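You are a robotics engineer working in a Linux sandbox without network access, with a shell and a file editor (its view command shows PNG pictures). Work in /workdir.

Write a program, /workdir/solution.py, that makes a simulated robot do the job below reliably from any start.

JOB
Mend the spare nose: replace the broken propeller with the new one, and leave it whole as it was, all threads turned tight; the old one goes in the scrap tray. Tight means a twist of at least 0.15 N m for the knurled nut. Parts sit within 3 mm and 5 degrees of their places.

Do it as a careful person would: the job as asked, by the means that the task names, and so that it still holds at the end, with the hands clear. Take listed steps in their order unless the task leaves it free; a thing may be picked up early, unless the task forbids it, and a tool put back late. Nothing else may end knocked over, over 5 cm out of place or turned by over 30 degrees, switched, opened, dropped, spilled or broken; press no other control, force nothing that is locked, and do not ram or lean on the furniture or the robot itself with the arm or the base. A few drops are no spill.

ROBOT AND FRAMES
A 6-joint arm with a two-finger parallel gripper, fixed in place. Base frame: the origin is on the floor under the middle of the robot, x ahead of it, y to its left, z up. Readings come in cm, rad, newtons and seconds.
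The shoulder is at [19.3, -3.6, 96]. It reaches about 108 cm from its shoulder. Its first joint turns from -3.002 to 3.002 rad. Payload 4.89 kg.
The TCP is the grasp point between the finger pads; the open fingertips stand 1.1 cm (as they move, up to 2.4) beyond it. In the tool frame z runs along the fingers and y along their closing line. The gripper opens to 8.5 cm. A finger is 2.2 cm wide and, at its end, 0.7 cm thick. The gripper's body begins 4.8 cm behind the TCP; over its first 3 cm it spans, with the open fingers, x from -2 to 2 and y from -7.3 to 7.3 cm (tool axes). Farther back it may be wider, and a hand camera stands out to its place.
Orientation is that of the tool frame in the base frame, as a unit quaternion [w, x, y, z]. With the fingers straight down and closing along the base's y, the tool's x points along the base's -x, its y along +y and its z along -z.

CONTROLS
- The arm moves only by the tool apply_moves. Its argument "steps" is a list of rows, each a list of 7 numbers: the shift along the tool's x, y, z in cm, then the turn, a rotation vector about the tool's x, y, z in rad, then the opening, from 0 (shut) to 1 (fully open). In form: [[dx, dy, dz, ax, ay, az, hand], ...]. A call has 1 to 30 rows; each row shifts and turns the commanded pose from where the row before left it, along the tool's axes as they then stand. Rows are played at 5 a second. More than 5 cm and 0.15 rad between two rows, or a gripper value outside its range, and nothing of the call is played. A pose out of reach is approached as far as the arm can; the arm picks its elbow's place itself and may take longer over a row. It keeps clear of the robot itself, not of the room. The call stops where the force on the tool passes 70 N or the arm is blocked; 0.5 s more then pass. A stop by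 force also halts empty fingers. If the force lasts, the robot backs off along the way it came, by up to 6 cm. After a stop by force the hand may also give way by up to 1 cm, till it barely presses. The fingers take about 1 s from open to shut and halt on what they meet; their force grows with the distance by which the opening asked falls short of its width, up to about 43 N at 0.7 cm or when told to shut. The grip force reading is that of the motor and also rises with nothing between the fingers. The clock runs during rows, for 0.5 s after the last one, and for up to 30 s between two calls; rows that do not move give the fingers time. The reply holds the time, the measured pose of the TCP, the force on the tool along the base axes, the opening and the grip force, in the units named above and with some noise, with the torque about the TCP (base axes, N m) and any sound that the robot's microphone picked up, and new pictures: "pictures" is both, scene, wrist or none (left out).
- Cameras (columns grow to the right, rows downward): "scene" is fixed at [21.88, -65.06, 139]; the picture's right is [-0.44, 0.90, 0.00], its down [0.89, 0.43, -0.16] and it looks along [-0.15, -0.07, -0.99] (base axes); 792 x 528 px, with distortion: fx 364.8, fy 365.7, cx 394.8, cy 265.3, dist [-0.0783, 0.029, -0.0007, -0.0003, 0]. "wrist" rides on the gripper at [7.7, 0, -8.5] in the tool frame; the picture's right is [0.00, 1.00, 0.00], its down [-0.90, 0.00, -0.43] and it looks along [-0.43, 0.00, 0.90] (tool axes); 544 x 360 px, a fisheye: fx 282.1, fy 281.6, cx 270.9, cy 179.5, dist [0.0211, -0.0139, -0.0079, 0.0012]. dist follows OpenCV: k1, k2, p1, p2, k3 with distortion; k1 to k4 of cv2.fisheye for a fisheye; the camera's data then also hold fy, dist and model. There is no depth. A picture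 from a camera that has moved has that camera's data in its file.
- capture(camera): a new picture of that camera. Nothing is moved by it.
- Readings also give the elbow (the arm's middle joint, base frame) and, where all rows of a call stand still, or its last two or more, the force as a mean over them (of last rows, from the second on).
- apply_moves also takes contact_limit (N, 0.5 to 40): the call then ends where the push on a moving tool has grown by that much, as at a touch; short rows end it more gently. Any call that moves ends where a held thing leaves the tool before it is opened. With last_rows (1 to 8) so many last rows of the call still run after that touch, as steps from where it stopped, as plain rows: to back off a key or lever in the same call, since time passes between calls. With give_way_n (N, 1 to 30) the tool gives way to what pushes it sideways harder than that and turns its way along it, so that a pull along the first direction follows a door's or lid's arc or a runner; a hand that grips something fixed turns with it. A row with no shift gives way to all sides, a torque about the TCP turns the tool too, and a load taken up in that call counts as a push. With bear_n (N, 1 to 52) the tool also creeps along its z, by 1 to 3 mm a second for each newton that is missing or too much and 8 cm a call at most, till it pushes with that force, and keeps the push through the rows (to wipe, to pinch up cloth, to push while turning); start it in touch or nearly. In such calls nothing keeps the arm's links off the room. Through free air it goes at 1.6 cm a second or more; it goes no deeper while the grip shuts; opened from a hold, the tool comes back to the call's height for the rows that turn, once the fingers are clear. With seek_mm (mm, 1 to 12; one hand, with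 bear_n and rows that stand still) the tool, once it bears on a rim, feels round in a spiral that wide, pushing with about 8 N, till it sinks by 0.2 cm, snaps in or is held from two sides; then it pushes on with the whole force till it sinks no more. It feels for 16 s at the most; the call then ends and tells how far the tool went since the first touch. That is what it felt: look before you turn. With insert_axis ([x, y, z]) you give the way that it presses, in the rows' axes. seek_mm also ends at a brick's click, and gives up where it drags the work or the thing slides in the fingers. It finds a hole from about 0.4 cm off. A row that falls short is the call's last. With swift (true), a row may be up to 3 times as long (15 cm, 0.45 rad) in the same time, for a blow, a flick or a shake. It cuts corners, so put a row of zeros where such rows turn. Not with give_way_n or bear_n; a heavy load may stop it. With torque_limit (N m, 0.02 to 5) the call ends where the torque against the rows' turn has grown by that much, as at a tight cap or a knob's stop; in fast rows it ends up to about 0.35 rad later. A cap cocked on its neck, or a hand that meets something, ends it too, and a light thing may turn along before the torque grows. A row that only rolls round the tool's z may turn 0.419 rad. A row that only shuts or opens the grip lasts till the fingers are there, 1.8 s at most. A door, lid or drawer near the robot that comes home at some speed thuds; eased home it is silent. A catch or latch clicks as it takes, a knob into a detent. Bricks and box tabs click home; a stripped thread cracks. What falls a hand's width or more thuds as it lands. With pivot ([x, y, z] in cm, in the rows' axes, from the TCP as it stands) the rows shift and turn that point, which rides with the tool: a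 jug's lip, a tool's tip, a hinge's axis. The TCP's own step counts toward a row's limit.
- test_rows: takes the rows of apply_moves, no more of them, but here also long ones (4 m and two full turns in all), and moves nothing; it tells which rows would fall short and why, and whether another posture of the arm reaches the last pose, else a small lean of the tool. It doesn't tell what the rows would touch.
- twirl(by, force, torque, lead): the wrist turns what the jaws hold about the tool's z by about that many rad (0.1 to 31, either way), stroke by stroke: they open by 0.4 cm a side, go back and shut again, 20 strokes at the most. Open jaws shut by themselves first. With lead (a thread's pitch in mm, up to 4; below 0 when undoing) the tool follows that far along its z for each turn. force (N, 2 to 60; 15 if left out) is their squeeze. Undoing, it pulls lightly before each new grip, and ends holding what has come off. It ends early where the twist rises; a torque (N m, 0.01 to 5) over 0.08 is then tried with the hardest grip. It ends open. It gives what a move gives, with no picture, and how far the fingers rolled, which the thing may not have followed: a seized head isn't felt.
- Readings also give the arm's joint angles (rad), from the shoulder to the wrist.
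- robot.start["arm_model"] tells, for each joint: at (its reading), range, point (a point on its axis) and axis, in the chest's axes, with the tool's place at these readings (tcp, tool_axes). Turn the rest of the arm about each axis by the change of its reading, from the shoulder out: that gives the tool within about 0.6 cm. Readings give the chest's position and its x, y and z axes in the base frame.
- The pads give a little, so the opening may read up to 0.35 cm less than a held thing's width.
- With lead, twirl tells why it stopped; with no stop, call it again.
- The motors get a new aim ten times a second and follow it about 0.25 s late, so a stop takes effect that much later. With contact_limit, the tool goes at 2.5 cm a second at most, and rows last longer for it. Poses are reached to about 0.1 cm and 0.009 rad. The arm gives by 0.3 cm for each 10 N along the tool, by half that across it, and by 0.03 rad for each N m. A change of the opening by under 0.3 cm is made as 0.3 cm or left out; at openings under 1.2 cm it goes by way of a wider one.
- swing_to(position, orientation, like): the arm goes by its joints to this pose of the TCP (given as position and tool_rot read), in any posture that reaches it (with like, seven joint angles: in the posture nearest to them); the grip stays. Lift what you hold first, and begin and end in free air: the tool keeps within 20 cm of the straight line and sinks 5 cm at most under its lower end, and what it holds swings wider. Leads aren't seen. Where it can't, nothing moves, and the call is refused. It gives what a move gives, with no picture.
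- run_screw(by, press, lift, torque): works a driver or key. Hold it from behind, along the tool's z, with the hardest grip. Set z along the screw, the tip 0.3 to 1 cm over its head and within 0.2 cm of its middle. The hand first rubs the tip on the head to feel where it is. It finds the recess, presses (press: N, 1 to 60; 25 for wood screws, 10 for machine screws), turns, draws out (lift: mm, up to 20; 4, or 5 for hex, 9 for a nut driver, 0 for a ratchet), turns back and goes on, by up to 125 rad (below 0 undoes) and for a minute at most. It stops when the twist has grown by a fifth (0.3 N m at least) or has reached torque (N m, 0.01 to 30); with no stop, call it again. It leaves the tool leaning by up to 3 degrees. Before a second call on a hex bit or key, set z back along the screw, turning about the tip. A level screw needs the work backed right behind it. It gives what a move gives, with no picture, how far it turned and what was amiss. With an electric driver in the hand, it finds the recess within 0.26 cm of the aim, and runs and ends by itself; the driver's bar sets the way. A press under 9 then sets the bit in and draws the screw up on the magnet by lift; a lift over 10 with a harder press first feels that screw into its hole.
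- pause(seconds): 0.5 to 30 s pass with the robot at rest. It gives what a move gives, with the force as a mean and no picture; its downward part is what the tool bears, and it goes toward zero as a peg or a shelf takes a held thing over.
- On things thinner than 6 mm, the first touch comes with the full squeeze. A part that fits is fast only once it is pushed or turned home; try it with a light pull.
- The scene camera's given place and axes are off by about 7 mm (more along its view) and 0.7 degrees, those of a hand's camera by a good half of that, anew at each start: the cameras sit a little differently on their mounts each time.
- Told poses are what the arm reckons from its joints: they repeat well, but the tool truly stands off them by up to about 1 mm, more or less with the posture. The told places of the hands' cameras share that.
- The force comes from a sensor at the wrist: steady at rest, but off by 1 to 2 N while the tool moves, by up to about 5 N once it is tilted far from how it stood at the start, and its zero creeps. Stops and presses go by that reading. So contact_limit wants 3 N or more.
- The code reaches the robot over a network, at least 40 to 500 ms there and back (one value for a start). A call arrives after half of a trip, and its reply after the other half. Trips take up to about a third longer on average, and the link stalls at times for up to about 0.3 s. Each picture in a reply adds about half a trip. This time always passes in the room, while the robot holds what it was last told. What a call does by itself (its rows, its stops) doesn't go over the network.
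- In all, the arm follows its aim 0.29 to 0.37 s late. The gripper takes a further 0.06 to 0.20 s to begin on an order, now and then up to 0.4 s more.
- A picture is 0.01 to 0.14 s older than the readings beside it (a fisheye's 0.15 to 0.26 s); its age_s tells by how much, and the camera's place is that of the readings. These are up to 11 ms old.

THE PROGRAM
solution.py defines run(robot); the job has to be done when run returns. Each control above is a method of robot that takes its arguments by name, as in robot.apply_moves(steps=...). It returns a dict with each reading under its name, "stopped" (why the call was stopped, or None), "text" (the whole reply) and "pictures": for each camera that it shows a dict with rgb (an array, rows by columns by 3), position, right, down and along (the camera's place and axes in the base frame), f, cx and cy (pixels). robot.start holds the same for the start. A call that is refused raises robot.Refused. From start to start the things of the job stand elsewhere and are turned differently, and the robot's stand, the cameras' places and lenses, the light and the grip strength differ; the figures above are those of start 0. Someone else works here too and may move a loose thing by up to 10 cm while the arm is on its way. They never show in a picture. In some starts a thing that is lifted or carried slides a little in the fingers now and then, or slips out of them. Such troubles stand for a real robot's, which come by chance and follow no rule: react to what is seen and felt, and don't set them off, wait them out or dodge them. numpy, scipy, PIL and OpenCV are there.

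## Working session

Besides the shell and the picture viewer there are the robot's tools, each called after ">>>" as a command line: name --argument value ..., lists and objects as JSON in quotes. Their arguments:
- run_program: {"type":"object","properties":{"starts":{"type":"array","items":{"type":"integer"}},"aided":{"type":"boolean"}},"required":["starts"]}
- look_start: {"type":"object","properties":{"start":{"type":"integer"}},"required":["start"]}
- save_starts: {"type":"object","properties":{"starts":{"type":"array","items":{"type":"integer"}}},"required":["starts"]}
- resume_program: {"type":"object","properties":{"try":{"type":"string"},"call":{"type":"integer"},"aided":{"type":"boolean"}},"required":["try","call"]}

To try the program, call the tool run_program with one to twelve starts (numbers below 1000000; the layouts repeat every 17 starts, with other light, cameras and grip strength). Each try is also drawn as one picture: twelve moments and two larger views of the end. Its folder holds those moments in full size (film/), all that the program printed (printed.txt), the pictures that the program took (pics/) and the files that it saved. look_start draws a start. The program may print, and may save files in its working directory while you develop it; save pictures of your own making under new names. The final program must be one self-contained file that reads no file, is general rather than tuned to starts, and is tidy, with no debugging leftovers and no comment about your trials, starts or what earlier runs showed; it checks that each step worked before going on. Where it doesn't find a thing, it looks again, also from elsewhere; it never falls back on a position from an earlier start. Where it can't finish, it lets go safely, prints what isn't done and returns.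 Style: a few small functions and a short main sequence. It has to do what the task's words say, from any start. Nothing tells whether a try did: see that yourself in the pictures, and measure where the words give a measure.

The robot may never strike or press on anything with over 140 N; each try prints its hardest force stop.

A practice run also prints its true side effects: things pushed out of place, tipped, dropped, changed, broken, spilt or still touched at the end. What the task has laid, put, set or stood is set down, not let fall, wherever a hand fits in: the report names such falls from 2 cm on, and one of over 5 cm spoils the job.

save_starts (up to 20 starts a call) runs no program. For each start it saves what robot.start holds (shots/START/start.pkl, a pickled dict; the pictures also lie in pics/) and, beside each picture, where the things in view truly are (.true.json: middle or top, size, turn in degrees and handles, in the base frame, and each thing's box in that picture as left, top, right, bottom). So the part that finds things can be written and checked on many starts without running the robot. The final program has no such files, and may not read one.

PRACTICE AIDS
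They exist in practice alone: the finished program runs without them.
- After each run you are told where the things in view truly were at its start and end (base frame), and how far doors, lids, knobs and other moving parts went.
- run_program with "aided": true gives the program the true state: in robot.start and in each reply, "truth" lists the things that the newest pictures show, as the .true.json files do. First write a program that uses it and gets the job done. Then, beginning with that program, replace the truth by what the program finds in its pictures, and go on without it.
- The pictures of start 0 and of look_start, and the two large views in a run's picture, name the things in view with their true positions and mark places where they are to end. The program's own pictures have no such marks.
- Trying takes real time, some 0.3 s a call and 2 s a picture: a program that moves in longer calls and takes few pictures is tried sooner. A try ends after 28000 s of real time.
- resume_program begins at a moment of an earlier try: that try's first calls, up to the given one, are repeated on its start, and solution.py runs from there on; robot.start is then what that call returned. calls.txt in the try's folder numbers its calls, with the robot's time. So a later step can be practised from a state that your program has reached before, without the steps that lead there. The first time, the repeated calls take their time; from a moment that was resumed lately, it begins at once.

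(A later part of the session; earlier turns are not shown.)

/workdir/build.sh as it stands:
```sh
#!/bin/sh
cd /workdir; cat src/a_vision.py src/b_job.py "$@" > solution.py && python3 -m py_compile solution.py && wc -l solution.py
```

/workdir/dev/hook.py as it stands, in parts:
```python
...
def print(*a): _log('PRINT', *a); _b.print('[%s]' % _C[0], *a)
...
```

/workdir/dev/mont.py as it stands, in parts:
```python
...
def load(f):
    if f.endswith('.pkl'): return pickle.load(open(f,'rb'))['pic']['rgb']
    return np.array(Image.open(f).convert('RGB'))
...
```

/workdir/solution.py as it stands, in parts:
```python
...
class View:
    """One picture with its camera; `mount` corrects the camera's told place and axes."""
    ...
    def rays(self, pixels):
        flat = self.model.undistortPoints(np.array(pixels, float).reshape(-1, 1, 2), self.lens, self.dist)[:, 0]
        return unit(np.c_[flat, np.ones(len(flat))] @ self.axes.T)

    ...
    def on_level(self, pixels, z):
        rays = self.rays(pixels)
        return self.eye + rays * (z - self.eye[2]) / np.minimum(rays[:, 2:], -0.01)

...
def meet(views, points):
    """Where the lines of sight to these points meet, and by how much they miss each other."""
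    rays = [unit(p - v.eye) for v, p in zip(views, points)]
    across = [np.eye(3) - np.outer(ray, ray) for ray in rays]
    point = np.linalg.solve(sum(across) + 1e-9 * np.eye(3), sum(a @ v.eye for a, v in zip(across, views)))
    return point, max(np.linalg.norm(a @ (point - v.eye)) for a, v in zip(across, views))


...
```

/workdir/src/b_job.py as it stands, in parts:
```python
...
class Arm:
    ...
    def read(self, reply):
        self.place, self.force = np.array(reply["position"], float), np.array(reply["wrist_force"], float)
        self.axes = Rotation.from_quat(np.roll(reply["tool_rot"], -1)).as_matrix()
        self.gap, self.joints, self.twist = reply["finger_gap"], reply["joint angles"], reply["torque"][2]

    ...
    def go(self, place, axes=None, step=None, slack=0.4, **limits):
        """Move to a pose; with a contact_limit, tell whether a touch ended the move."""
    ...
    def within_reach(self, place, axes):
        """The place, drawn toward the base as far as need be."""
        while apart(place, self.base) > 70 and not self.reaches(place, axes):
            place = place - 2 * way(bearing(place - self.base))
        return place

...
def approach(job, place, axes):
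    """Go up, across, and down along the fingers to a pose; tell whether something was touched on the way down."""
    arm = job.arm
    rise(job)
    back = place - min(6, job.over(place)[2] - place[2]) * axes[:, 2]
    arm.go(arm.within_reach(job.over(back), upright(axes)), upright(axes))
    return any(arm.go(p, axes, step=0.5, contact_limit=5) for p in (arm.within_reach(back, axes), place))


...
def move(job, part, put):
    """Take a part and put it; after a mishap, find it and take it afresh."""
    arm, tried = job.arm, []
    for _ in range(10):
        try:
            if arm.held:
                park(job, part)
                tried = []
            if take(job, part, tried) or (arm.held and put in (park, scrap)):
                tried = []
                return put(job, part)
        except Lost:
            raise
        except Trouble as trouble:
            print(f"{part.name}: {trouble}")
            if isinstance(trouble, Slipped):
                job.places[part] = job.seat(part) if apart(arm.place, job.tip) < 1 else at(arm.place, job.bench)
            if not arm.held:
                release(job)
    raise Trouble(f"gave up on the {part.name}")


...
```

```bash
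cd /workdir; python3 - <<'E'
p='src/b_job.py'
s=open(p).read()
old="""    return any(arm.go(p, axes, step=0.5, contact_limit=5) for p in (arm.within_reach(back, axes), place))
"""
new="""    return (arm.go(arm.within_reach(back, axes), axes, step=0.5, contact_limit=10)   # leaning shifts the force's zero
            or arm.go(place, axes, step=0.5, contact_limit=5))
"""
assert s.count(old)==1
s=s.replace(old,new)
old="    for _ in range(10):\n        try:"
assert s.count(old)==1
s=s.replace(old,"    for _ in range(16):\n        try:")
open(p,'w').write(s)
E
./build.sh dev/hook.py; awk 'length>120{print FILENAME": "FNR}' src/*.py
```

```text
1002 solution.py
```

>>> run_program --starts '[110,114,115,116,117,118,119,120,121,122,123,124]' --aided true

```text
start 110: the program ran to its end; ended at 913 s after 271 calls; force stops 0; side effects: none; picture: runs/034_start110/film.png
truly, at the start (base frame, cm): new propeller middle [59.9, -31.0, 76.5], turned 0.0 degrees; spinner cone middle [64.9, -46.0, 86.8], turned -90.0 degrees; broken propeller middle [64.9, -47.4, 83.9], turned -90.0 degrees; scrap tray top [63.7, -67.8, 74.4], turned -89.0 degrees
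truly, at the end (base frame, cm): new propeller middle [64.9, -46.0, 83.9], turned -90.0 degrees; spinner cone middle [64.9, -46.0, 86.8], turned -90.0 degrees; broken propeller middle [62.9, -67.9, 74.9], turned 2.0 degrees; scrap tray top [63.7, -67.8, 74.4], turned -89.0 degrees; red tape gun middle [60.3, -17.6, 76.9], turned 2.0 degrees
truly, parts that move: brown carton right wall turns from 90 (shut) to 0 (open) degrees: 2 at the start, 2 to 2 on the way, 2 at the end; brown carton right top flap turns from 90 (shut) to 0 (open) degrees: -0 at the start, -0 to -0 on the way, -0 at the end; brown carton right bottom flap turns from 90 (shut) to 0 (open) degrees: -0 at the start, -0 to -0 on the way, -0 at the end; brown carton back wall turns from 90 (shut) to 0 (open) degrees: 178 at the start, 178 to 178 on the way, 178 at the end; brown carton back top flap turns from 90 (shut) to 0 (open) degrees: 0 at the start, 0 to 0 on the way, 0 at the end; brown carton back bottom flap turns from 90 (shut) to 0 (open) degrees: 0 at the start, 0 to 0 on the way, 0 at the end
[268] The nose is mended.

start 114: the program ran to its end; ended at 847 s after 262 calls; force stops 0; side effects: none; picture: runs/034_start114/film.png
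truly, at the start (base frame, cm): new propeller middle [59.9, -31.0, 76.5], turned 0.0 degrees; spinner cone middle [64.9, -46.0, 86.8], turned -90.0 degrees; broken propeller middle [64.9, -47.3, 83.9], turned -90.0 degrees; scrap tray top [58.2, -65.8, 74.4], turned -83.0 degrees; red tape gun middle [60.3, -17.6, 76.9], turned 2.0 degrees; brown carton back bottom flap middle [49.5, 4.3, 75.0], turned to 0.0 degrees (shut 90.0, open 0.0); brown carton back wall middle [57.4, 4.3, 75.0], turned to 178.0 degrees (shut 90.0, open 0.0); brown carton back top flap middle [65.3, 4.3, 75.0], turned to 0.0 degrees (shut 90.0, open 0.0)
truly, at the end (base frame, cm): new propeller middle [64.9, -46.0, 83.9], turned -90.0 degrees; spinner cone middle [64.9, -46.0, 86.8], turned -90.0 degrees; broken propeller middle [57.3, -66.3, 74.9], turned 7.0 degrees; scrap tray top [58.2, -65.8, 74.4], turned -83.0 degrees; red tape gun middle [60.3, -17.6, 76.9], turned 2.0 degrees; propeller leaflet middle [88.3, -51.5, 87.3], turned -80.0 degrees; scrap tray middle [58.2, -65.8, 75.3], turned -83.0 degrees
truly, parts that move: brown carton back bottom flap turns from 90 (shut) to 0 (open) degrees: 0 at the start, 0 to 0 on the way, 0 at the end; brown carton back wall turns from 90 (shut) to 0 (open) degrees: 178 at the start, 178 to 178 on the way, 178 at the end; brown carton back top flap turns from 90 (shut) to 0 (open) degrees: 0 at the start, 0 to 0 on the way, 0 at the end; brown carton right wall turns from 90 (shut) to 0 (open) degrees: 2 at the start, 2 to 2 on the way, 2 at the end; brown carton right top flap turns from 90 (shut) to 0 (open) degrees: -0 at the start, -0 to -0 on the way, -0 at the end; brown carton right bottom flap turns from 90 (shut) to 0 (open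) degrees: -0 at the start, -0 to -0 on the way, -0 at the end
[259] The nose is mended.

start 115: the program ran to its end; ended at 869 s after 273 calls; force stops 0; side effects: none; picture: runs/034_start115/film.png
truly, at the start (base frame, cm): new propeller middle [24.0, -60.7, 76.5], turned -45.0 degrees; spinner cone middle [16.9, -74.9, 86.8], turned -135.0 degrees; broken propeller middle [15.9, -75.8, 83.9], turned -135.0 degrees; scrap tray top [-2.5, -84.4, 74.4], turned -139.0 degrees; brown carton back bottom flap middle [41.5, -28.5, 75.0], turned to 0.0 degrees (shut 90.0, open 0.0); brown carton right bottom flap middle [39.9, -30.7, 74.4], turned to -0.0 degrees (shut 90.0, open 0.0); brown carton back wall middle [47.1, -34.1, 75.0], turned to 178.0 degrees (shut 90.0, open 0.0); brown carton right wall middle [45.2, -36.0, 74.4], turned to 2.0 degrees (shut 90.0, open 0.0); red tape gun middle [33.7, -51.5, 76.9], turned -43.0 degrees; brown carton right top flap middle [50.5, -41.3, 74.4], turned to -0.0 degrees (shut 90.0, open 0.0); brown carton back top flap middle [52.7, -39.6, 75.0], turned to 0.0 degrees (shut 90.0, open 0.0); brown carton front bottom flap middle [51.1, -18.9, 74.2], turned to 0.0 degrees (shut 90.0, open 0.0); brown carton left bottom flap middle [53.3, -17.2, 74.8], turned to 0.0 degrees (shut 90.0, open 0.0); brown carton left wall middle [58.6, -22.6, 74.8], turned to 2.0 degrees (shut 90.0, open 0.0); brown carton front top flap middle [62.3, -30.1, 74.2], turned to 0.0 degrees (shut 90.0, open 0.0); brown carton left top flap middle [63.9, -27.9, 74.8], turned to 0.0 degrees (shut 90.0, open 0.0)
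truly, at the end (base frame, cm): new propeller middle [16.9, -74.9, 83.9], turned -135.0 degrees; spinner cone middle [16.9, -74.9, 86.8], turned -135.0 degrees; broken propeller middle [-3.3, -84.1, 74.9], turned -49.0 degrees; scrap tray top [-2.5, -84.4, 74.4], turned -139.0 degrees; red tape gun middle [33.7, -51.5, 76.9], turned -43.0 degrees; scrap tray middle [-2.5, -84.4, 75.3], turned -139.0 degrees
truly, parts that move: brown carton back bottom flap turns from 90 (shut) to 0 (open) degrees: 0 at the start, 0 to 0 on the way, 0 at the end; brown carton right bottom flap turns from 90 (shut) to 0 (open) degrees: -0 at the start, -0 to -0 on the way, -0 at the end; brown carton back wall turns from 90 (shut) to 0 (open) degrees: 178 at the start, 178 to 178 on the way, 178 at the end; brown carton right wall turns from 90 (shut) to 0 (open) degrees: 2 at the start, 2 to 2 on the way, 2 at the end; brown carton right top flap turns from 90 (shut) to 0 (open) degrees: -0 at the start, -0 to -0 on the way, -0 at the end; brown carton back top flap turns from 90 (shut) to 0 (open) degrees: 0 at the start, 0 to 0 on the way, 0 at the end; brown carton front bottom flap turns from 90 (shut) to 0 (open) degrees: 0 at the start, 0 to 0 on the way, 0 at the end; brown carton left bottom flap turns from 90 (shut) to 0 (open) degrees: 0 at the start, 0 to 0 on the way, 0 at the end
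[270] The nose is mended.

start 116: the program ran to its end; ended at 1101 s after 376 calls; force stops 0; side effects: none; picture: runs/034_start116/film.png
truly, at the start (base frame, cm): new propeller middle [27.5, -64.3, 76.5], turned -45.0 degrees; spinner cone middle [20.4, -78.4, 86.8], turned -135.0 degrees; broken propeller middle [19.5, -79.4, 83.9], turned -135.0 degrees; scrap tray top [13.5, -91.9, 74.4], turned -131.0 degrees; brown carton back wall middle [50.7, -37.6, 75.0], turned to 178.0 degrees (shut 90.0, open 0.0); brown carton back bottom flap middle [45.1, -32.0, 75.0], turned to 0.0 degrees (shut 90.0, open 0.0); brown carton back top flap middle [56.3, -43.2, 75.0], turned to 0.0 degrees (shut 90.0, open 0.0); brown carton front bottom flap middle [54.6, -22.4, 74.2], turned to 0.0 degrees (shut 90.0, open 0.0); red tape gun middle [37.2, -55.0, 76.9], turned -43.0 degrees; brown carton left wall middle [62.2, -26.1, 74.8], turned to 2.0 degrees (shut 90.0, open 0.0); brown carton left bottom flap middle [56.8, -20.8, 74.8], turned to 0.0 degrees (shut 90.0, open 0.0); brown carton front top flap middle [65.8, -33.6, 74.2], turned to 0.0 degrees (shut 90.0, open 0.0); brown carton left top flap middle [67.5, -31.4, 74.8], turned to 0.0 degrees (shut 90.0, open 0.0)
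truly, at the end (base frame, cm): new propeller middle [20.4, -78.5, 83.9], turned -135.0 degrees; spinner cone middle [20.4, -78.4, 86.8], turned -135.0 degrees; broken propeller middle [12.9, -91.5, 74.9], turned -41.0 degrees; scrap tray top [13.5, -91.9, 74.4], turned -131.0 degrees; red tape gun middle [37.2, -55.0, 76.9], turned -43.0 degrees; scrap tray middle [13.5, -91.9, 75.3], turned -131.0 degrees
truly, parts that move: brown carton back wall turns from 90 (shut) to 0 (open) degrees: 178 at the start, 178 to 178 on the way, 178 at the end; brown carton back bottom flap turns from 90 (shut) to 0 (open) degrees: 0 at the start, 0 to 0 on the way, 0 at the end; brown carton back top flap turns from 90 (shut) to 0 (open) degrees: 0 at the start, 0 to 0 on the way, 0 at the end; brown carton front bottom flap turns from 90 (shut) to 0 (open) degrees: 0 at the start, 0 to 0 on the way, 0 at the end; brown carton left wall turns from 90 (shut) to 0 (open) degrees: 2 at the start, 2 to 2 on the way, 2 at the end; brown carton left bottom flap turns from 90 (shut) to 0 (open) degrees: 0 at the start, 0 to 0 on the way, 0 at the end; brown carton front top flap turns from 90 (shut) to 0 (open) degrees: 0 at the start, 0 to 0 on the way, 0 at the end; brown carton left top flap turns from 90 (shut) to 0 (open) degrees: 0 at the start, 0 to 0 on the way, 0 at the end
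[168] new propeller: it slipped out of the fingers
[188] new propeller: the fingers did not get hold of it
[373] The nose is mended.

start 117: the program ran to its end; ended at 898 s after 336 calls; force stops 0; side effects: none; picture: runs/034_start117/film.png
truly, at the start (base frame, cm): new propeller middle [27.5, -71.4, 76.5], turned -45.0 degrees; spinner cone middle [20.4, -85.5, 86.8], turned -135.0 degrees; broken propeller middle [19.5, -86.4, 83.9], turned -135.0 degrees; scrap tray top [6.9, -97.5, 74.4], turned -130.0 degrees; red tape gun middle [37.2, -62.1, 76.9], turned -43.0 degrees; brown carton right bottom flap middle [43.4, -41.3, 74.4], turned to -0.0 degrees (shut 90.0, open 0.0); brown carton back bottom flap middle [45.1, -39.1, 75.0], turned to 0.0 degrees (shut 90.0, open 0.0); brown carton right wall middle [48.7, -46.6, 74.4], turned to 2.0 degrees (shut 90.0, open 0.0); brown carton back wall middle [50.7, -44.7, 75.0], turned to 178.0 degrees (shut 90.0, open 0.0)
truly, at the end (base frame, cm): new propeller middle [20.5, -85.5, 83.9], turned -135.0 degrees; spinner cone middle [20.4, -85.5, 86.8], turned -135.0 degrees; broken propeller middle [6.4, -97.3, 74.9], turned -39.0 degrees; scrap tray top [6.9, -97.5, 74.4], turned -130.0 degrees; red tape gun middle [37.2, -62.1, 76.9], turned -43.0 degrees; scrap tray middle [6.9, -97.5, 75.3], turned -130.0 degrees
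truly, parts that move: brown carton right bottom flap turns from 90 (shut) to 0 (open) degrees: -0 at the start, -0 to -0 on the way, -0 at the end; brown carton back bottom flap turns from 90 (shut) to 0 (open) degrees: 0 at the start, 0 to 0 on the way, 0 at the end; brown carton right wall turns from 90 (shut) to 0 (open) degrees: 2 at the start, 2 to 2 on the way, 2 at the end; brown carton back wall turns from 90 (shut) to 0 (open) degrees: 178 at the start, 178 to 178 on the way, 178 at the end; brown carton right top flap turns from 90 (shut) to 0 (open) degrees: -0 at the start, -0 to -0 on the way, -0 at the end; brown carton back top flap turns from 90 (shut) to 0 (open) degrees: 0 at the start, 0 to 0 on the way, 0 at the end
[332] The nose is mended.

start 118: the program ran to its end; ended at 863 s after 226 calls; force stops 0; side effects: none; picture: runs/034_start118/film.png
truly, at the start (base frame, cm): new propeller middle [54.9, -26.0, 76.5], turned 0.0 degrees; spinner cone middle [59.9, -41.0, 86.8], turned -90.0 degrees; broken propeller middle [59.9, -42.3, 83.9], turned -90.0 degrees; scrap tray top [51.4, -59.2, 74.4], turned -97.0 degrees; red tape gun middle [55.3, -12.6, 76.9], turned 2.0 degrees; scrap tray middle [51.4, -59.2, 75.3], turned -97.0 degrees
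truly, at the end (base frame, cm): new propeller middle [60.0, -41.0, 83.9], turned -90.0 degrees; spinner cone middle [59.9, -41.0, 86.8], turned -90.0 degrees; broken propeller middle [50.7, -59.3, 74.9], turned -6.0 degrees; scrap tray top [51.4, -59.2, 74.4], turned -97.0 degrees; red tape gun middle [55.3, -12.6, 76.9], turned 2.0 degrees; propeller leaflet middle [81.1, -44.9, 87.3], turned -83.0 degrees; scrap tray middle [51.4, -59.2, 75.3], turned -97.0 degrees
truly, parts that move: brown carton right wall turns from 90 (shut) to 0 (open) degrees: 2 at the start, 2 to 2 on the way, 2 at the end; brown carton right top flap turns from 90 (shut) to 0 (open) degrees: -0 at the start, -0 to -0 on the way, -0 at the end; brown carton right bottom flap turns from 90 (shut) to 0 (open) degrees: -0 at the start, -0 to -0 on the way, -0 at the end; brown carton back wall turns from 90 (shut) to 0 (open) degrees: 178 at the start, 178 to 178 on the way, 178 at the end; brown carton back top flap turns from 90 (shut) to 0 (open) degrees: 0 at the start, 0 to 0 on the way, 0 at the end; brown carton back bottom flap turns from 90 (shut) to 0 (open) degrees: 0 at the start, 0 to 0 on the way, 0 at the end
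[223] The nose is mended.

start 119: the program ran to its end; ended at 855 s after 275 calls; force stops 0; side effects: none; picture: runs/034_start119/film.png
truly, at the start (base frame, cm): new propeller middle [27.5, -64.3, 76.5], turned -45.0 degrees; spinner cone middle [20.4, -78.4, 86.8], turned -135.0 degrees; broken propeller middle [19.5, -79.4, 83.9], turned -135.0 degrees; scrap tray top [1.0, -84.6, 74.4], turned -109.0 degrees; red tape gun middle [37.2, -55.0, 76.9], turned -43.0 degrees; brown carton right bottom flap middle [43.4, -34.2, 74.4], turned to -0.0 degrees (shut 90.0, open 0.0)
truly, at the end (base frame, cm): new propeller middle [20.4, -78.4, 83.9], turned -135.0 degrees; spinner cone middle [20.4, -78.4, 86.8], turned -134.0 degrees; broken propeller middle [0.0, -84.5, 74.9], turned -20.0 degrees; scrap tray top [1.0, -84.6, 74.4], turned -109.0 degrees; red tape gun middle [37.2, -55.0, 76.9], turned -43.0 degrees; scrap tray middle [1.0, -84.6, 75.3], turned -109.0 degrees
truly, parts that move: brown carton right bottom flap turns from 90 (shut) to 0 (open) degrees: -0 at the start, -0 to -0 on the way, -0 at the end; brown carton right wall turns from 90 (shut) to 0 (open) degrees: 2 at the start, 2 to 2 on the way, 2 at the end; brown carton right top flap turns from 90 (shut) to 0 (open) degrees: -0 at the start, -0 to -0 on the way, -0 at the end; brown carton back wall turns from 90 (shut) to 0 (open) degrees: 178 at the start, 178 to 178 on the way, 178 at the end; brown carton back top flap turns from 90 (shut) to 0 (open) degrees: 0 at the start, 0 to 0 on the way, 0 at the end; brown carton back bottom flap turns from 90 (shut) to 0 (open) degrees: 0 at the start, 0 to 0 on the way, 0 at the end
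[272] The nose is mended.

start 120: the program ran to its end; ended at 955 s after 288 calls; force stops 0; side effects: none; picture: runs/034_start120/film.png
truly, at the start (base frame, cm): new propeller middle [31.0, -53.7, 76.5], turned -45.0 degrees; spinner cone middle [24.0, -67.8, 86.8], turned -135.0 degrees; broken propeller middle [23.0, -68.8, 83.9], turned -135.0 degrees; scrap tray top [9.8, -77.5, 74.4], turned -114.0 degrees; scrap tray middle [9.8, -77.5, 75.3], turned -114.0 degrees
truly, at the end (base frame, cm): new propeller middle [24.0, -67.8, 83.9], turned -135.0 degrees; spinner cone middle [24.0, -67.8, 86.8], turned -147.0 degrees; broken propeller middle [8.8, -77.5, 74.9], turned -23.0 degrees; scrap tray top [9.8, -77.5, 74.4], turned -114.0 degrees; red tape gun middle [40.8, -44.4, 76.9], turned -43.0 degrees; scrap tray middle [9.8, -77.5, 75.3], turned -114.0 degrees; propeller leaflet middle [43.2, -85.9, 87.3], turned -136.0 degrees
truly, parts that move: brown carton right wall turns from 90 (shut) to 0 (open) degrees: 2 at the start, 2 to 2 on the way, 2 at the end; brown carton right top flap turns from 90 (shut) to 0 (open) degrees: -0 at the start, -0 to -0 on the way, -0 at the end; brown carton right bottom flap turns from 90 (shut) to 0 (open) degrees: -0 at the start, -0 to -0 on the way, -0 at the end; brown carton back wall turns from 90 (shut) to 0 (open) degrees: 178 at the start, 178 to 178 on the way, 178 at the end; brown carton back top flap turns from 90 (shut) to 0 (open) degrees: 0 at the start, 0 to 0 on the way, 0 at the end; brown carton back bottom flap turns from 90 (shut) to 0 (open) degrees: 0 at the start, 0 to 0 on the way, 0 at the end
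[99] washer: it slipped out of the fingers
[285] The nose is mended.

start 121: the program ran to its end; ended at 837 s after 276 calls; force stops 0; side effects: none; picture: runs/034_start121/film.png
truly, at the start (base frame, cm): new propeller middle [59.9, -31.0, 76.5], turned 0.0 degrees; spinner cone middle [64.9, -46.0, 86.8], turned -90.0 degrees; broken propeller middle [64.9, -47.4, 83.9], turned -90.0 degrees; scrap tray top [62.9, -69.5, 74.4], turned -90.0 degrees; red tape gun middle [60.3, -17.6, 76.9], turned 2.0 degrees; brown carton right bottom flap middle [49.9, 1.5, 74.4], turned to -0.0 degrees (shut 90.0, open 0.0)
truly, at the end (base frame, cm): new propeller middle [64.9, -46.0, 83.9], turned -90.0 degrees; spinner cone middle [64.9, -46.0, 86.8], turned -90.0 degrees; broken propeller middle [62.1, -69.9, 74.9], turned 2.0 degrees; scrap tray top [62.9, -69.5, 74.4], turned -90.0 degrees; red tape gun middle [60.3, -17.6, 76.9], turned 2.0 degrees; propeller leaflet middle [89.1, -51.1, 87.3], turned -95.0 degrees
truly, parts that move: brown carton right bottom flap turns from 90 (shut) to 0 (open) degrees: -0 at the start, -0 to -0 on the way, -0 at the end; brown carton right wall turns from 90 (shut) to 0 (open) degrees: 2 at the start, 2 to 2 on the way, 2 at the end; brown carton right top flap turns from 90 (shut) to 0 (open) degrees: -0 at the start, -0 to -0 on the way, -0 at the end; brown carton back wall turns from 90 (shut) to 0 (open) degrees: 178 at the start, 178 to 178 on the way, 178 at the end; brown carton back top flap turns from 90 (shut) to 0 (open) degrees: 0 at the start, 0 to 0 on the way, 0 at the end; brown carton back bottom flap turns from 90 (shut) to 0 (open) degrees: 0 at the start, 0 to 0 on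 the way, 0 at the end
[273] The nose is mended.

start 122: the program ran to its end; ended at 842 s after 322 calls; force stops 0; side effects: none; picture: runs/034_start122/film.png
truly, at the start (base frame, cm): new propeller middle [27.5, -71.4, 76.5], turned -45.0 degrees; spinner cone middle [20.4, -85.5, 86.8], turned -135.0 degrees; broken propeller middle [19.5, -86.4, 83.9], turned -135.0 degrees; scrap tray top [-1.1, -94.4, 74.4], turned -124.0 degrees
truly, at the end (base frame, cm): new propeller middle [20.4, -85.5, 83.9], turned -135.0 degrees; spinner cone middle [20.4, -85.5, 86.8], turned -135.0 degrees; broken propeller middle [-1.9, -93.9, 74.9], turned -33.0 degrees; red tape gun middle [37.2, -62.1, 76.9], turned -43.0 degrees; propeller leaflet middle [36.0, -103.8, 87.3], turned -133.0 degrees
truly, parts that move: brown carton right wall turns from 90 (shut) to 0 (open) degrees: 2 at the start, 2 to 2 on the way, 2 at the end; brown carton right top flap turns from 90 (shut) to 0 (open) degrees: -0 at the start, -0 to -0 on the way, -0 at the end; brown carton right bottom flap turns from 90 (shut) to 0 (open) degrees: -0 at the start, -0 to -0 on the way, -0 at the end; brown carton back wall turns from 90 (shut) to 0 (open) degrees: 178 at the start, 178 to 178 on the way, 178 at the end; brown carton back top flap turns from 90 (shut) to 0 (open) degrees: 0 at the start, 0 to 0 on the way, 0 at the end; brown carton back bottom flap turns from 90 (shut) to 0 (open) degrees: 0 at the start, 0 to 0 on the way, 0 at the end
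[318] The nose is mended.

start 123: the program ran to its end; ended at 1088 s after 342 calls; force stops 0; side effects: none; picture: runs/034_start123/film.png
truly, at the start (base frame, cm): new propeller middle [59.9, -31.0, 76.5], turned 0.0 degrees; spinner cone middle [64.9, -46.0, 86.8], turned -90.0 degrees; broken propeller middle [64.9, -47.4, 83.9], turned -90.0 degrees; scrap tray top [62.8, -68.8, 74.4], turned -97.0 degrees; red tape gun middle [60.3, -17.6, 76.9], turned 2.0 degrees
truly, at the end (base frame, cm): new propeller middle [64.9, -46.0, 83.9], turned -90.0 degrees; spinner cone middle [64.9, -46.0, 86.8], turned -94.0 degrees; broken propeller middle [62.0, -69.1, 74.9], turned -8.0 degrees; scrap tray top [62.8, -68.8, 74.4], turned -97.0 degrees; red tape gun middle [60.3, -17.6, 76.9], turned 2.0 degrees; propeller leaflet middle [89.2, -39.1, 87.3], turned -96.0 degrees
truly, parts that move: brown carton right wall turns from 90 (shut) to 0 (open) degrees: 2 at the start, 2 to 2 on the way, 2 at the end; brown carton right top flap turns from 90 (shut) to 0 (open) degrees: -0 at the start, -0 to -0 on the way, -0 at the end; brown carton right bottom flap turns from 90 (shut) to 0 (open) degrees: -0 at the start, -0 to -0 on the way, -0 at the end; brown carton back wall turns from 90 (shut) to 0 (open) degrees: 178 at the start, 178 to 178 on the way, 178 at the end; brown carton back top flap turns from 90 (shut) to 0 (open) degrees: 0 at the start, 0 to 0 on the way, 0 at the end; brown carton back bottom flap turns from 90 (shut) to 0 (open) degrees: 0 at the start, 0 to 0 on the way, 0 at the end
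[97] washer: it slipped out of the fingers
[111] washer: something is in the way of the fingers
[139] washer: the fingers did not get hold of it
[339] The nose is mended.

start 124: the program ran to its end; ended at 15 s after 6 calls; force stops 0; side effects: none; picture: runs/034_start124/film.png
truly, at the start (base frame, cm): new propeller middle [31.0, -53.7, 76.5], turned -45.0 degrees; spinner cone middle [24.0, -67.8, 86.8], turned -135.0 degrees; broken propeller middle [23.0, -68.8, 83.9], turned -135.0 degrees; scrap tray top [6.9, -82.3, 74.4], turned -107.0 degrees
truly, at the end (base frame, cm): new propeller middle [31.0, -53.7, 76.5], turned -45.0 degrees; spinner cone middle [24.0, -67.8, 86.8], turned -135.0 degrees; broken propeller middle [23.0, -68.8, 83.9], turned -135.0 degrees; scrap tray top [6.9, -82.3, 74.4], turned -107.0 degrees; brown carton left bottom flap middle [60.4, -10.2, 74.8], turned to 0.0 degrees (shut 90.0, open 0.0); brown carton front bottom flap middle [58.2, -11.9, 74.2], turned to 0.0 degrees (shut 90.0, open 0.0); motor box middle [69.2, 0.8, 75.8], turned -51.0 degrees
truly, parts that move: brown carton left bottom flap turns from 90 (shut) to 0 (open) degrees: 0 at the start, 0 to 0 on the way, 0 at the end; brown carton front bottom flap turns from 90 (shut) to 0 (open) degrees: 0 at the start, 0 to 0 on the way, 0 at the end
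[6] Stopped: the arm did not get there. Not done: find the nose and its parts; take the cone off; measure the shaft; undo the nut; take the washer off; lay the broken propeller in the scrap tray; fit the new propeller; fit the washer; tighten the nut; snap the cone on
```

```bash
cd /workdir/runs/034_start124; cat log.txt | cut -c1-420; cat calls.txt | cut -c1-200; head -12 ../033_start107/log.txt | cut -c1-250
```

```text
  #1 swing 2.2 [-24.39, 4.13, 129.68] [0.9, 0.6, 0.5] 0.06 8.5 q7 1.1 {'like': [1.375, -0.1, 0.0, 1.3, 1.2, 1.5707963267948966, 1.377]} the forearm leant on something, up to 52 N hardest press of base, trunk or arm so far: 45 N stops so far: 1 stopped: the arm was blocked (forearm on the robot's body); the commanded pose is now the measured one
FIND_NOSE 
  pic 1
  #3 apply 9.4 [32.17, 33.69, 121.43] [-0.3, 0.9, 0.0] 0.04 8.5 q7 -0.9  hardest press of base, trunk or arm so far: 45 N stops so far: 1
  #4 apply 13.2 [54.34, -3.12, 117.35] [0.4, 0.8, -0.1] 0.02 8.5 q7 -1.7  out of reach, approached as far as the arm can: row 15 (row 15: joint 1 at its end (1 is at the shoulder); short by 3.5 cm and 0.017 rad) hardest press of base, trunk or arm so far: 45 N stops so far: 1
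  #5 apply 14.2 [53.93, -3.32, 117.36] [-0.1, 0.9, -0.1] 0.01 8.5 q7 -1.7  out of reach, approached as far as the arm can: row 1 (row 1: joint 1 at its end (1 is at the shoulder); short by 3.4 cm and 0.017 rad) hardest press of base, trunk or arm so far: 45 N stops so far: 1
  #6 apply 15.3 [53.88, -3.37, 117.36] [0.3, 0.6, -0.5] 0.01 8.5 q7 -1.7  out of reach, approached as far as the arm can: row 1 (row 1: joint 1 at its end (1 is at the shoulder); short by 3.3 cm and 0.017 rad) hardest press of base, trunk or arm so far: 45 N stops so far: 1
PRINT Stopped: the arm did not get there. Not done: find the nose and its parts; take the cone off; measure the shaft; undo the nut; take the washer off; lay the broken propeller in the scrap tray; fit the new propeller; fit the washer; tighten the nut; snap the cone on
1 2.2 s swing_to
2 2.4 s capture
3 9.4 s apply_moves
4 13.2 s apply_moves
5 14.2 s apply_moves
6 15.3 s apply_moves
  #1 swing 4.1 [3.14, 44.3, 128.32] [-0.9, 0.1, 0.2] 0.01 8.52 q7 1.3 {'like': [1.328, -0.1, 0.0, 1.3, 1.2, 1.5707963267948966, 1.328]}
FIND_NOSE 
  pic 1
  #3 apply 11.4 [54.62, -21.5, 117.54] [-0.7, -0.8, -0.1] 0.01 8.52 q7 0.3 
  #4 apply 15.3 [17.28, -56.25, 112.29] [0.3, 0.2, 0.5] 0.01 8.52 q7 -0.1 
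  pic 2
  #6 apply 17.6 [29.39, -54.95, 112.05] [0.0, -0.6, 0.0] 0.01 8.52 q7 0.1 
  pic 3
  #8 apply 20.7 [22.83, -60.61, 103.78] [0.3, -0.1, 0.4] 0.0 8.52 q7 -1.1 
  pic 4
  #10 apply 24.7 [22.93, -60.6, 103.74] [-0.3, -0.8, 0.0] 0.01 8.52 q7 0.6 
  pic 5
```

View /workdir/runs/034_start124/film.png

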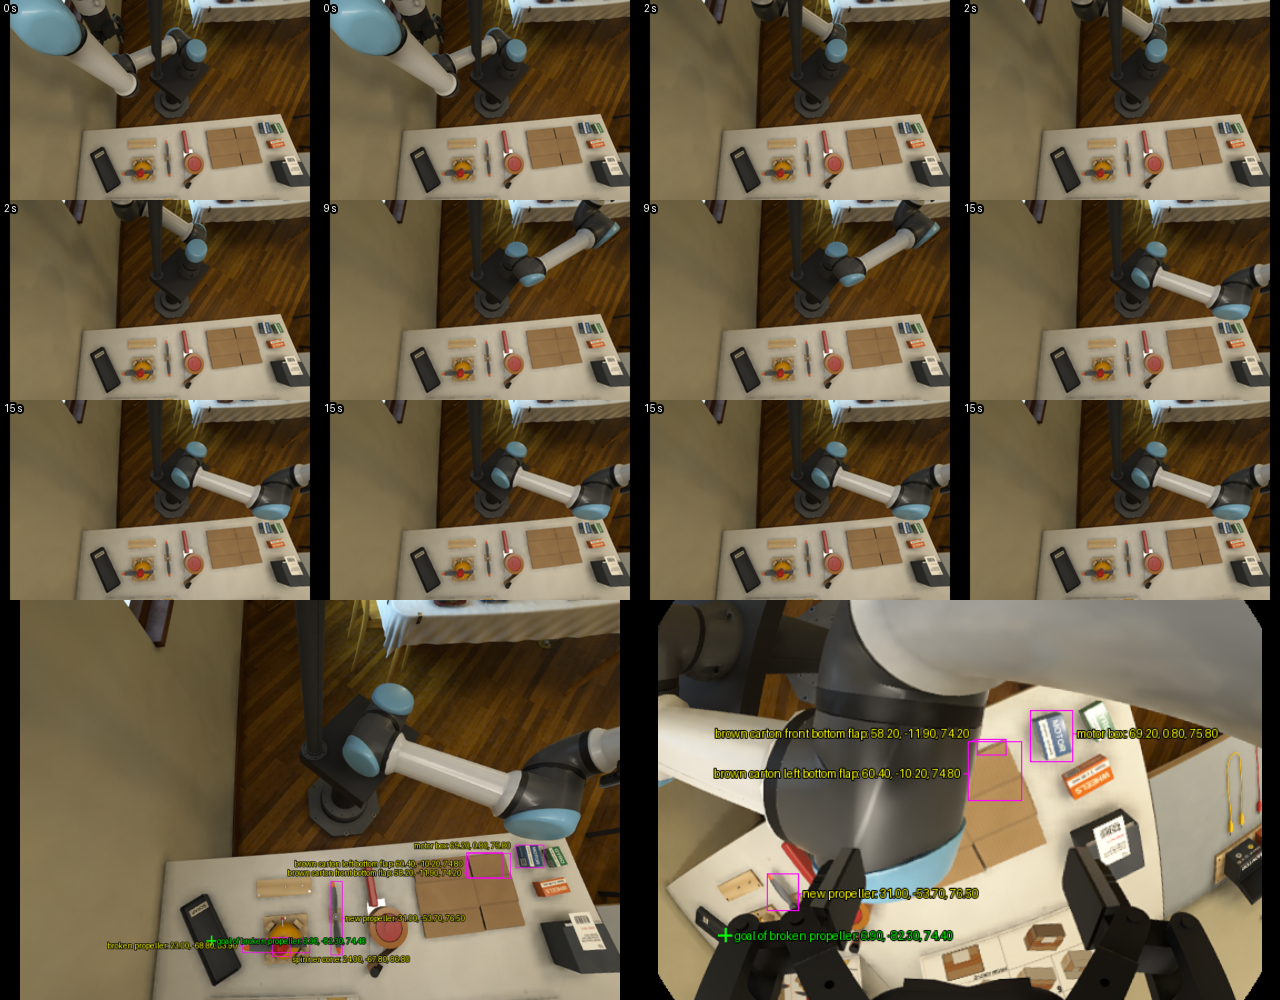

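>>> save_starts --starts '[124,107]'

```text
shots/124: start.pkl, pics/000_scene.true.json, pics/000_wrist.true.json
shots/107: start.pkl, pics/000_scene.true.json, pics/000_wrist.true.json
```

```bash
cd /workdir; ls shots | tr '\n' ' '; python3 - <<'E'
import pickle,glob,numpy as np
np.set_printoptions(precision=2,suppress=True,linewidth=200)
for d in sorted(glob.glob('shots/*'),key=lambda s:int(s.split('/')[1])):
    s=pickle.load(open(d+'/start.pkl','rb'))
    j=np.array(s['joint angles']); m=s['arm_model']
    base=np.array(s['chest position'])+np.array(s['chest axes']).T@np.array(m['point'][0])
    p=np.array(s['position'])
    b=np.arctan2(p[1]-base[1],p[0]-base[0])
    flip=abs((j[0]-b+np.pi)%(2*np.pi)-np.pi)>np.pi/2
    n=int(d.split('/')[1])
    print(n,n%17,'FLIP' if flip else '    ',j,p,np.array(s['elbow']),np.array(s['pictures']['scene']['position']))
s=pickle.load(open('shots/124/start.pkl','rb'))
for k,v in s['arm_model'].items(): print(k,np.array(v).tolist())
print(s['text'])
E
```

```text
0 1 10 107 11 12 124 13 14 15 16 2 3 4 5 6 7 8 9 0 0      [-1.84 -0.01  0.    1.71  1.71  1.57 -1.84] [  6.12 -50.46 108.95] [  6.68  -0.01 138.51] [ 21.88 -65.06 139.  ]
1 1      [-1.42  0.06  0.    1.54  1.6   1.57 -1.42] [ 27.12 -49.03 113.02] [  7.11  -2.4  138.4 ] [ 39.58 -64.92 139.12]
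2 2      [-0.54 -0.1   0.    1.84  1.74  1.57 -0.54] [ 50.92 -11.03 107.6 ] [  2.6    2.78 138.29] [  5.41  49.52 139.29]
3 3      [-1.83  0.18  0.    1.44  1.62  1.57 -1.83] [  4.53 -58.26 111.65] [  4.79  -7.52 137.8 ] [ 39.66 -65.02 155.06]
4 4      [-1.63 -0.07  0.    1.78  1.72  1.57 -1.64] [ 16.51 -46.5  108.57] [  6.91   3.01 138.4 ] [ 39.91  49.22 139.61]
5 5      [-1.61  0.01  0.    1.73  1.74  1.57 -1.61] [ 17.21 -49.78 107.76] [  6.69  -0.6  138.51] [  5.32 -65.14 139.07]
6 6      [-1.71 -0.19  0.    1.66  1.47  1.57 -1.71] [ 13.46 -42.62 117.47] [  7.8    7.69 137.8 ] [ 39.58 -49.89 155.12]
7 7      [-1.37 -0.11  0.    1.86  1.75  1.57 -1.37] [ 28.05 -40.17 107.07] [  5.7    4.8  138.19] [ 40.34 -49.92 155.07]
8 8      [-0.48  0.03  0.    1.67  1.69  1.57 -0.48] [ 56.54 -11.4  109.52] [  7.31   0.09 138.49] [  5.47  64.51 139.37]
9 9      [-1.09  0.02  0.    1.51  1.53  1.57 -1.09] [ 41.02 -38.19 115.74] [  7.    -0.41 138.49] [ 22.22 -64.95 155.03]
10 10 FLIP [ 1.52 -1.4   0.    1.23 -0.17  1.57  1.52] [ -9.47 -37.61 117.6 ] [  3.01 -41.81 103.11] [ 40.16  49.36 155.33]
11 11      [-1.45 -0.02  0.    1.66  1.64  1.57 -1.45] [ 25.32 -46.27 111.48] [  6.62   0.91 138.5 ] [ 39.91 -64.86 155.01]
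12 12      [-1.46  0.23  0.    1.39  1.62  1.57 -1.46] [ 26.12 -56.78 111.36] [  7.79  -9.4  137.41] [ 39.87 -64.81 139.03]
13 13      [-1.22  0.05  0.    1.53  1.58  1.57 -1.22] [ 36.39 -43.42 113.86] [  7.4   -1.71 138.52] [ 21.97 -50.36 155.08]
14 14      [-1.32 -0.13  0.    1.71  1.58  1.57 -1.32] [ 29.81 -39.18 113.44] [  5.4    5.31 138.19] [ 40.1   64.19 139.79]
15 15      [-1.01  0.23  0.    1.47  1.7   1.57 -1.01] [ 48.4  -42.6  108.04] [ 11.71  -7.9  137.42] [  5.33 -65.17 155.08]
16 16      [-0.73 -0.01  0.    1.57  1.56  1.57 -0.73] [ 51.21 -22.82 114.79] [  6.2    0.79 138.49] [ 22.53 -49.87 139.2 ]
107 5 FLIP [ 1.33 -1.4   0.    1.2  -0.2   1.57  1.33] [-16.5  -35.12 117.59] [ -4.71 -40.5  103.31] [ 39.55 -50.11 155.14]
124 5 FLIP [ 1.38 -1.4   0.    1.21 -0.19  1.57  1.38] [-14.79 -35.9  117.57] [ -2.81 -40.91 103.31] [ 21.82 -49.79 155.04]
at [1.37567, -1.39853, 0.0, 1.20882, -0.18919, 1.5701, 1.37672]
range [[-2.96706, 2.96706], [-1.65806, 1.95477], [0.0, 0.0], [0.03491, 2.86234], [-1.15192, 4.76475], [-2.96706, 2.96706], [-3.05433, 3.05433]]
point [[6.0, 0.0, 0.0], [-7.54, 2.68, 0.0], [-7.54, 2.68, 0.0], [-2.81, -40.94, 7.29], [-4.24, -48.19, 45.78], [-16.7, -45.73, 45.78], [-14.77, -35.91, 35.79]]
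axis [[0.0, 0.0, 1.0], [-0.981, 0.1939, 0.0], [0.0, 0.0, 0.0], [-0.981, 0.1939, 0.0], [0.981, -0.1939, 0.0], [-0.1939, -0.981, -0.0005], [-0.0007, 0.0007, -1.0]]
slides [False, False, False, False, False, False, False]
tcp [-14.78, -35.9, 21.58]
tool_axes [[-1.0, 0.0012, 0.0007], [0.0012, 1.0, 0.0006], [-0.0007, 0.0007, -1.0]]
clock: 0.0
position: [-14.79, -35.9, 117.57]
tool_rot: [0.0, 0.001, 1.0, 0.0]
wrist_force: [0.0, 0.0, 0.0]
torque: [0.0, 0.0, 0.0]
finger_gap: 8.5
gripper_force: 0.0
joint angles: [1.375, -1.398, 0.0, 1.21, -0.188, 1.571, 1.377]
elbow: [-2.81, -40.91, 103.31]
chest position: [-0.0, 0.01, 96.0]
chest axes: [[1.0, -0.0002, 0.0], [0.0002, 1.0, 0.0], [0.0, 0.0, 1.0]]
```

```bash
cd /workdir; grep -l "swing" runs/*/log.txt | while read f; do echo "$f $(grep -m1 swing $f | cut -c1-170)"; done | tail -40; ls runs/034_start124/film
```

```text
runs/019_start10/log.txt   #1 swing 4.6 [-5.09, 42.93, 128.23] [0.1, -0.4, -0.4] -0.01 8.51 q7 1.5 {'like': [1.517, -0.1, 0.0, 1.3, 1.2, 1.5707963267948966, 1.517]}
runs/020_start107/log.txt   #1 swing 4.1 [3.14, 44.3, 128.32] [-0.9, 0.1, 0.2] 0.01 8.52 q7 1.3 {'like': [1.328, -0.1, 0.0, 1.3, 1.2, 1.5707963267948966, 1.328]}
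runs/026_start107/log.txt   #1 swing 4.1 [3.12, 44.27, 128.23] [-1.0, 0.1, 0.1] 0.01 8.52 q7 1.3 {'like': [1.328, -0.1, 0.0, 1.3, 1.2, 1.5707963267948966, 1.328]}
runs/033_start107/log.txt   #1 swing 4.1 [3.14, 44.3, 128.32] [-0.9, 0.1, 0.2] 0.01 8.52 q7 1.3 {'like': [1.328, -0.1, 0.0, 1.3, 1.2, 1.5707963267948966, 1.328]}
runs/034_start122/log.txt   #1 swing 4.8 [8.47, 44.29, 128.3] [-0.2, 0.0, 0.1] 0.01 8.5 q7 1.2 {'like': [1.208, -0.1, 0.0, 1.3, 1.2, 1.5707963267948966, 1.208]}
runs/034_start124/log.txt   #1 swing 2.2 [-24.39, 4.13, 129.68] [0.9, 0.6, 0.5] 0.06 8.5 q7 1.1 {'like': [1.375, -0.1, 0.0, 1.3, 1.2, 1.5707963267948966, 1.377]} the forearm leant on something, up
00_0s.png
01_0s.png
02_2s.png
03_2s.png
04_2s.png
05_9s.png
06_9s.png
07_15s.png
08_15s.png
09_15s.png
10_15s.png
11_15s.png
```

```bash
cd /workdir; cat dev/mont.py; python3 dev/mont.py 2 1 runs/034_start124/film/00_0s.png runs/034_start124/film/02_2s.png shots/124/pics/000_scene.png shots/107/pics/000_scene.png; python3 -c "
from PIL import Image
print(Image.open('/tmp/v.png').size, Image.open('/workdir/runs/034_start124/film/00_0s.png').size)"
```

```text
import sys,pickle,numpy as np,cv2
from PIL import Image
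def load(f):
    if f.endswith('.pkl'): return pickle.load(open(f,'rb'))['pic']['rgb']
    return np.array(Image.open(f).convert('RGB'))
def mont(ims,cols,out,s=1):
    ims=[cv2.resize(i,None,fx=s,fy=s,interpolation=cv2.INTER_CUBIC) for i in ims]
    h=max(i.shape[0] for i in ims); w=max(i.shape[1] for i in ims)
    rows=(len(ims)+cols-1)//cols
    M=np.zeros((rows*h,cols*w,3),np.uint8)
    for k,i in enumerate(ims):
        if i.ndim==2: i=np.dstack([i]*3)
        M[k//cols*h:k//cols*h+i.shape[0],k%cols*w:k%cols*w+i.shape[1]]=i
    Image.fromarray(M).save(out)
if __name__=='__main__':
    cols=int(sys.argv[1]); s=float(sys.argv[2]); fs=sys.argv[3:]; crop=None
    if ',' in fs[0]: crop=list(map(int,fs[0].split(','))); fs=fs[1:]
    ims=[load(f) for f in fs]
    if crop: ims=[i[crop[1]:crop[3],crop[0]:crop[2]] for i in ims]
    mont(ims,cols,'/tmp/v.png',s)
(1584, 1056) (640, 400)
```

View /tmp/v.png

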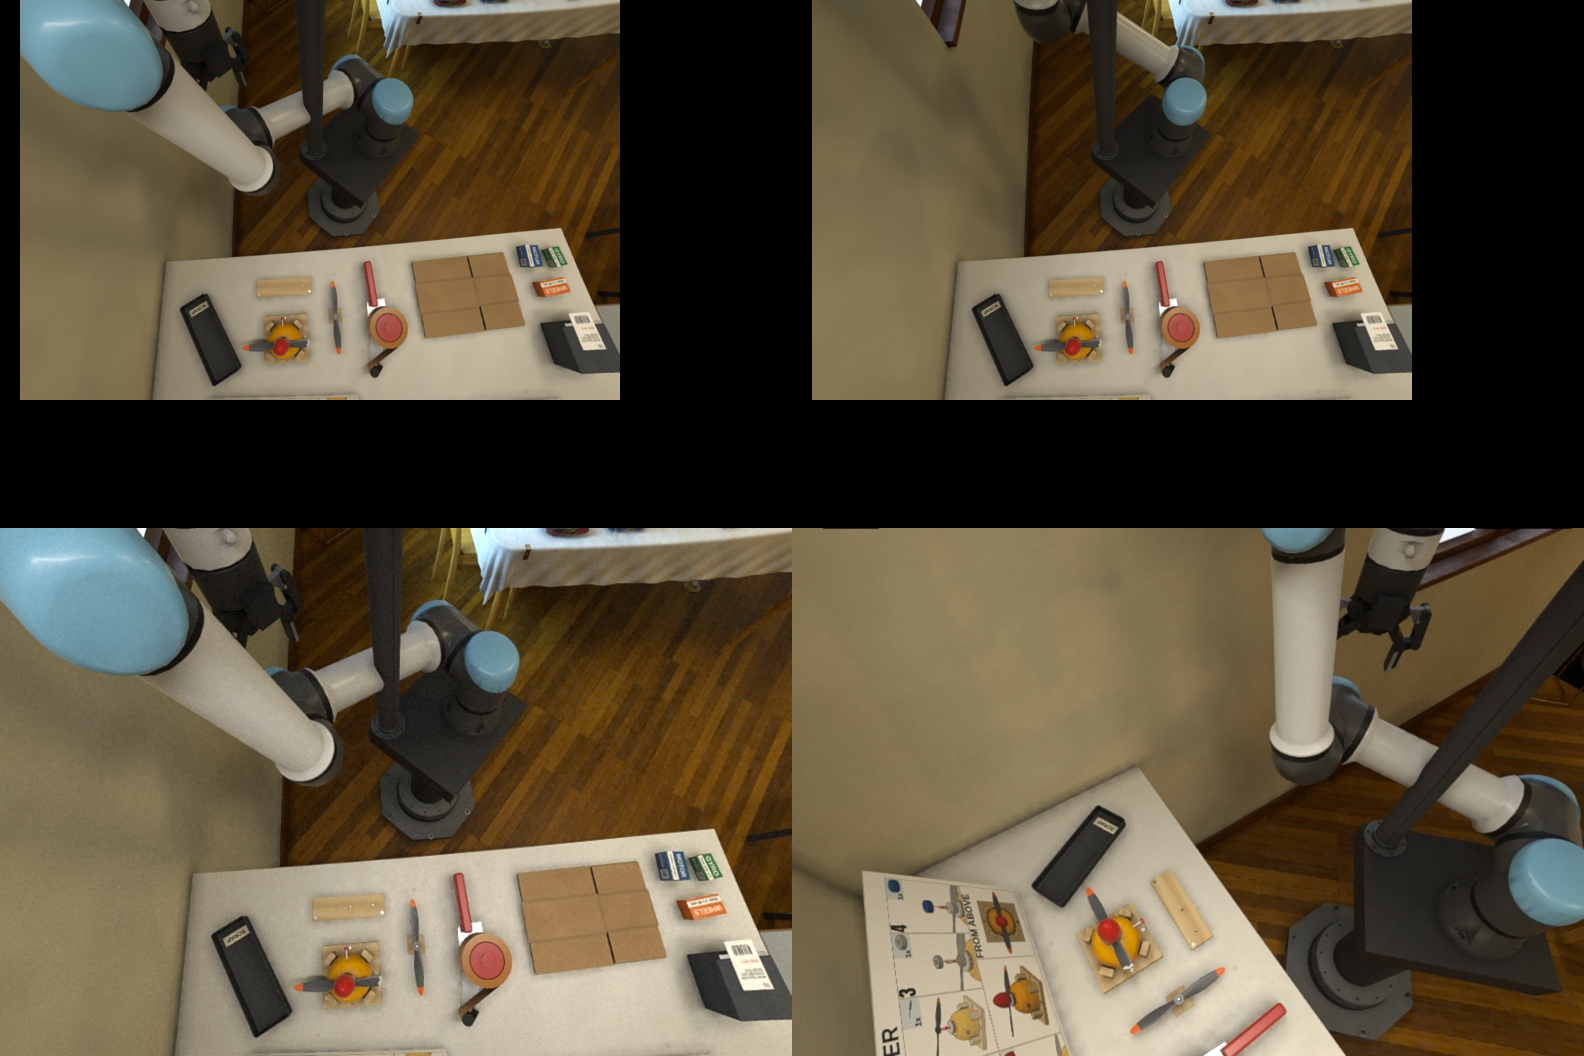

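```bash
cd /workdir; python3 dev/mont.py 4 0.5 $(for i in 0 1 2 3 4 5 6 7 8 9 10 11 12 13 14 15; do echo shots/$i/pics/000_scene.png; done)
cat > /tmp/tri.py <<'E'
import pickle,sys,numpy as np
sys.path.insert(0,'/workdir')
from solution import *
v=[View(pickle.load(open(f'/workdir/shots/{n}/start.pkl','rb'))['pictures']['scene']) for n in (124,107)]
px=[(388,198),(593,310)]
print(meet(v,[a.eye+a.rays(p)[0] for a,p in zip(v,px)]))
for z in (75,78,80): print(z,[a.on_level(p,z) for a,p in zip(v,px)])
E
cd /tmp && python3 /tmp/tri.py
```

```text
[0] (array([ -8.07, -17.46,  82.59]), np.float64(0.4420013462122592))
[0] 75 [array([[-11.3 , -13.53,  75.  ]]), array([[-12.89, -14.57,  75.  ]])]
[0] 78 [array([[-10.06, -14.89,  78.  ]]), array([[-10.93, -15.9 ,  78.  ]])]
[0] 80 [array([[ -9.23, -15.8 ,  80.  ]]), array([[ -9.62, -16.79,  80.  ]])]
```

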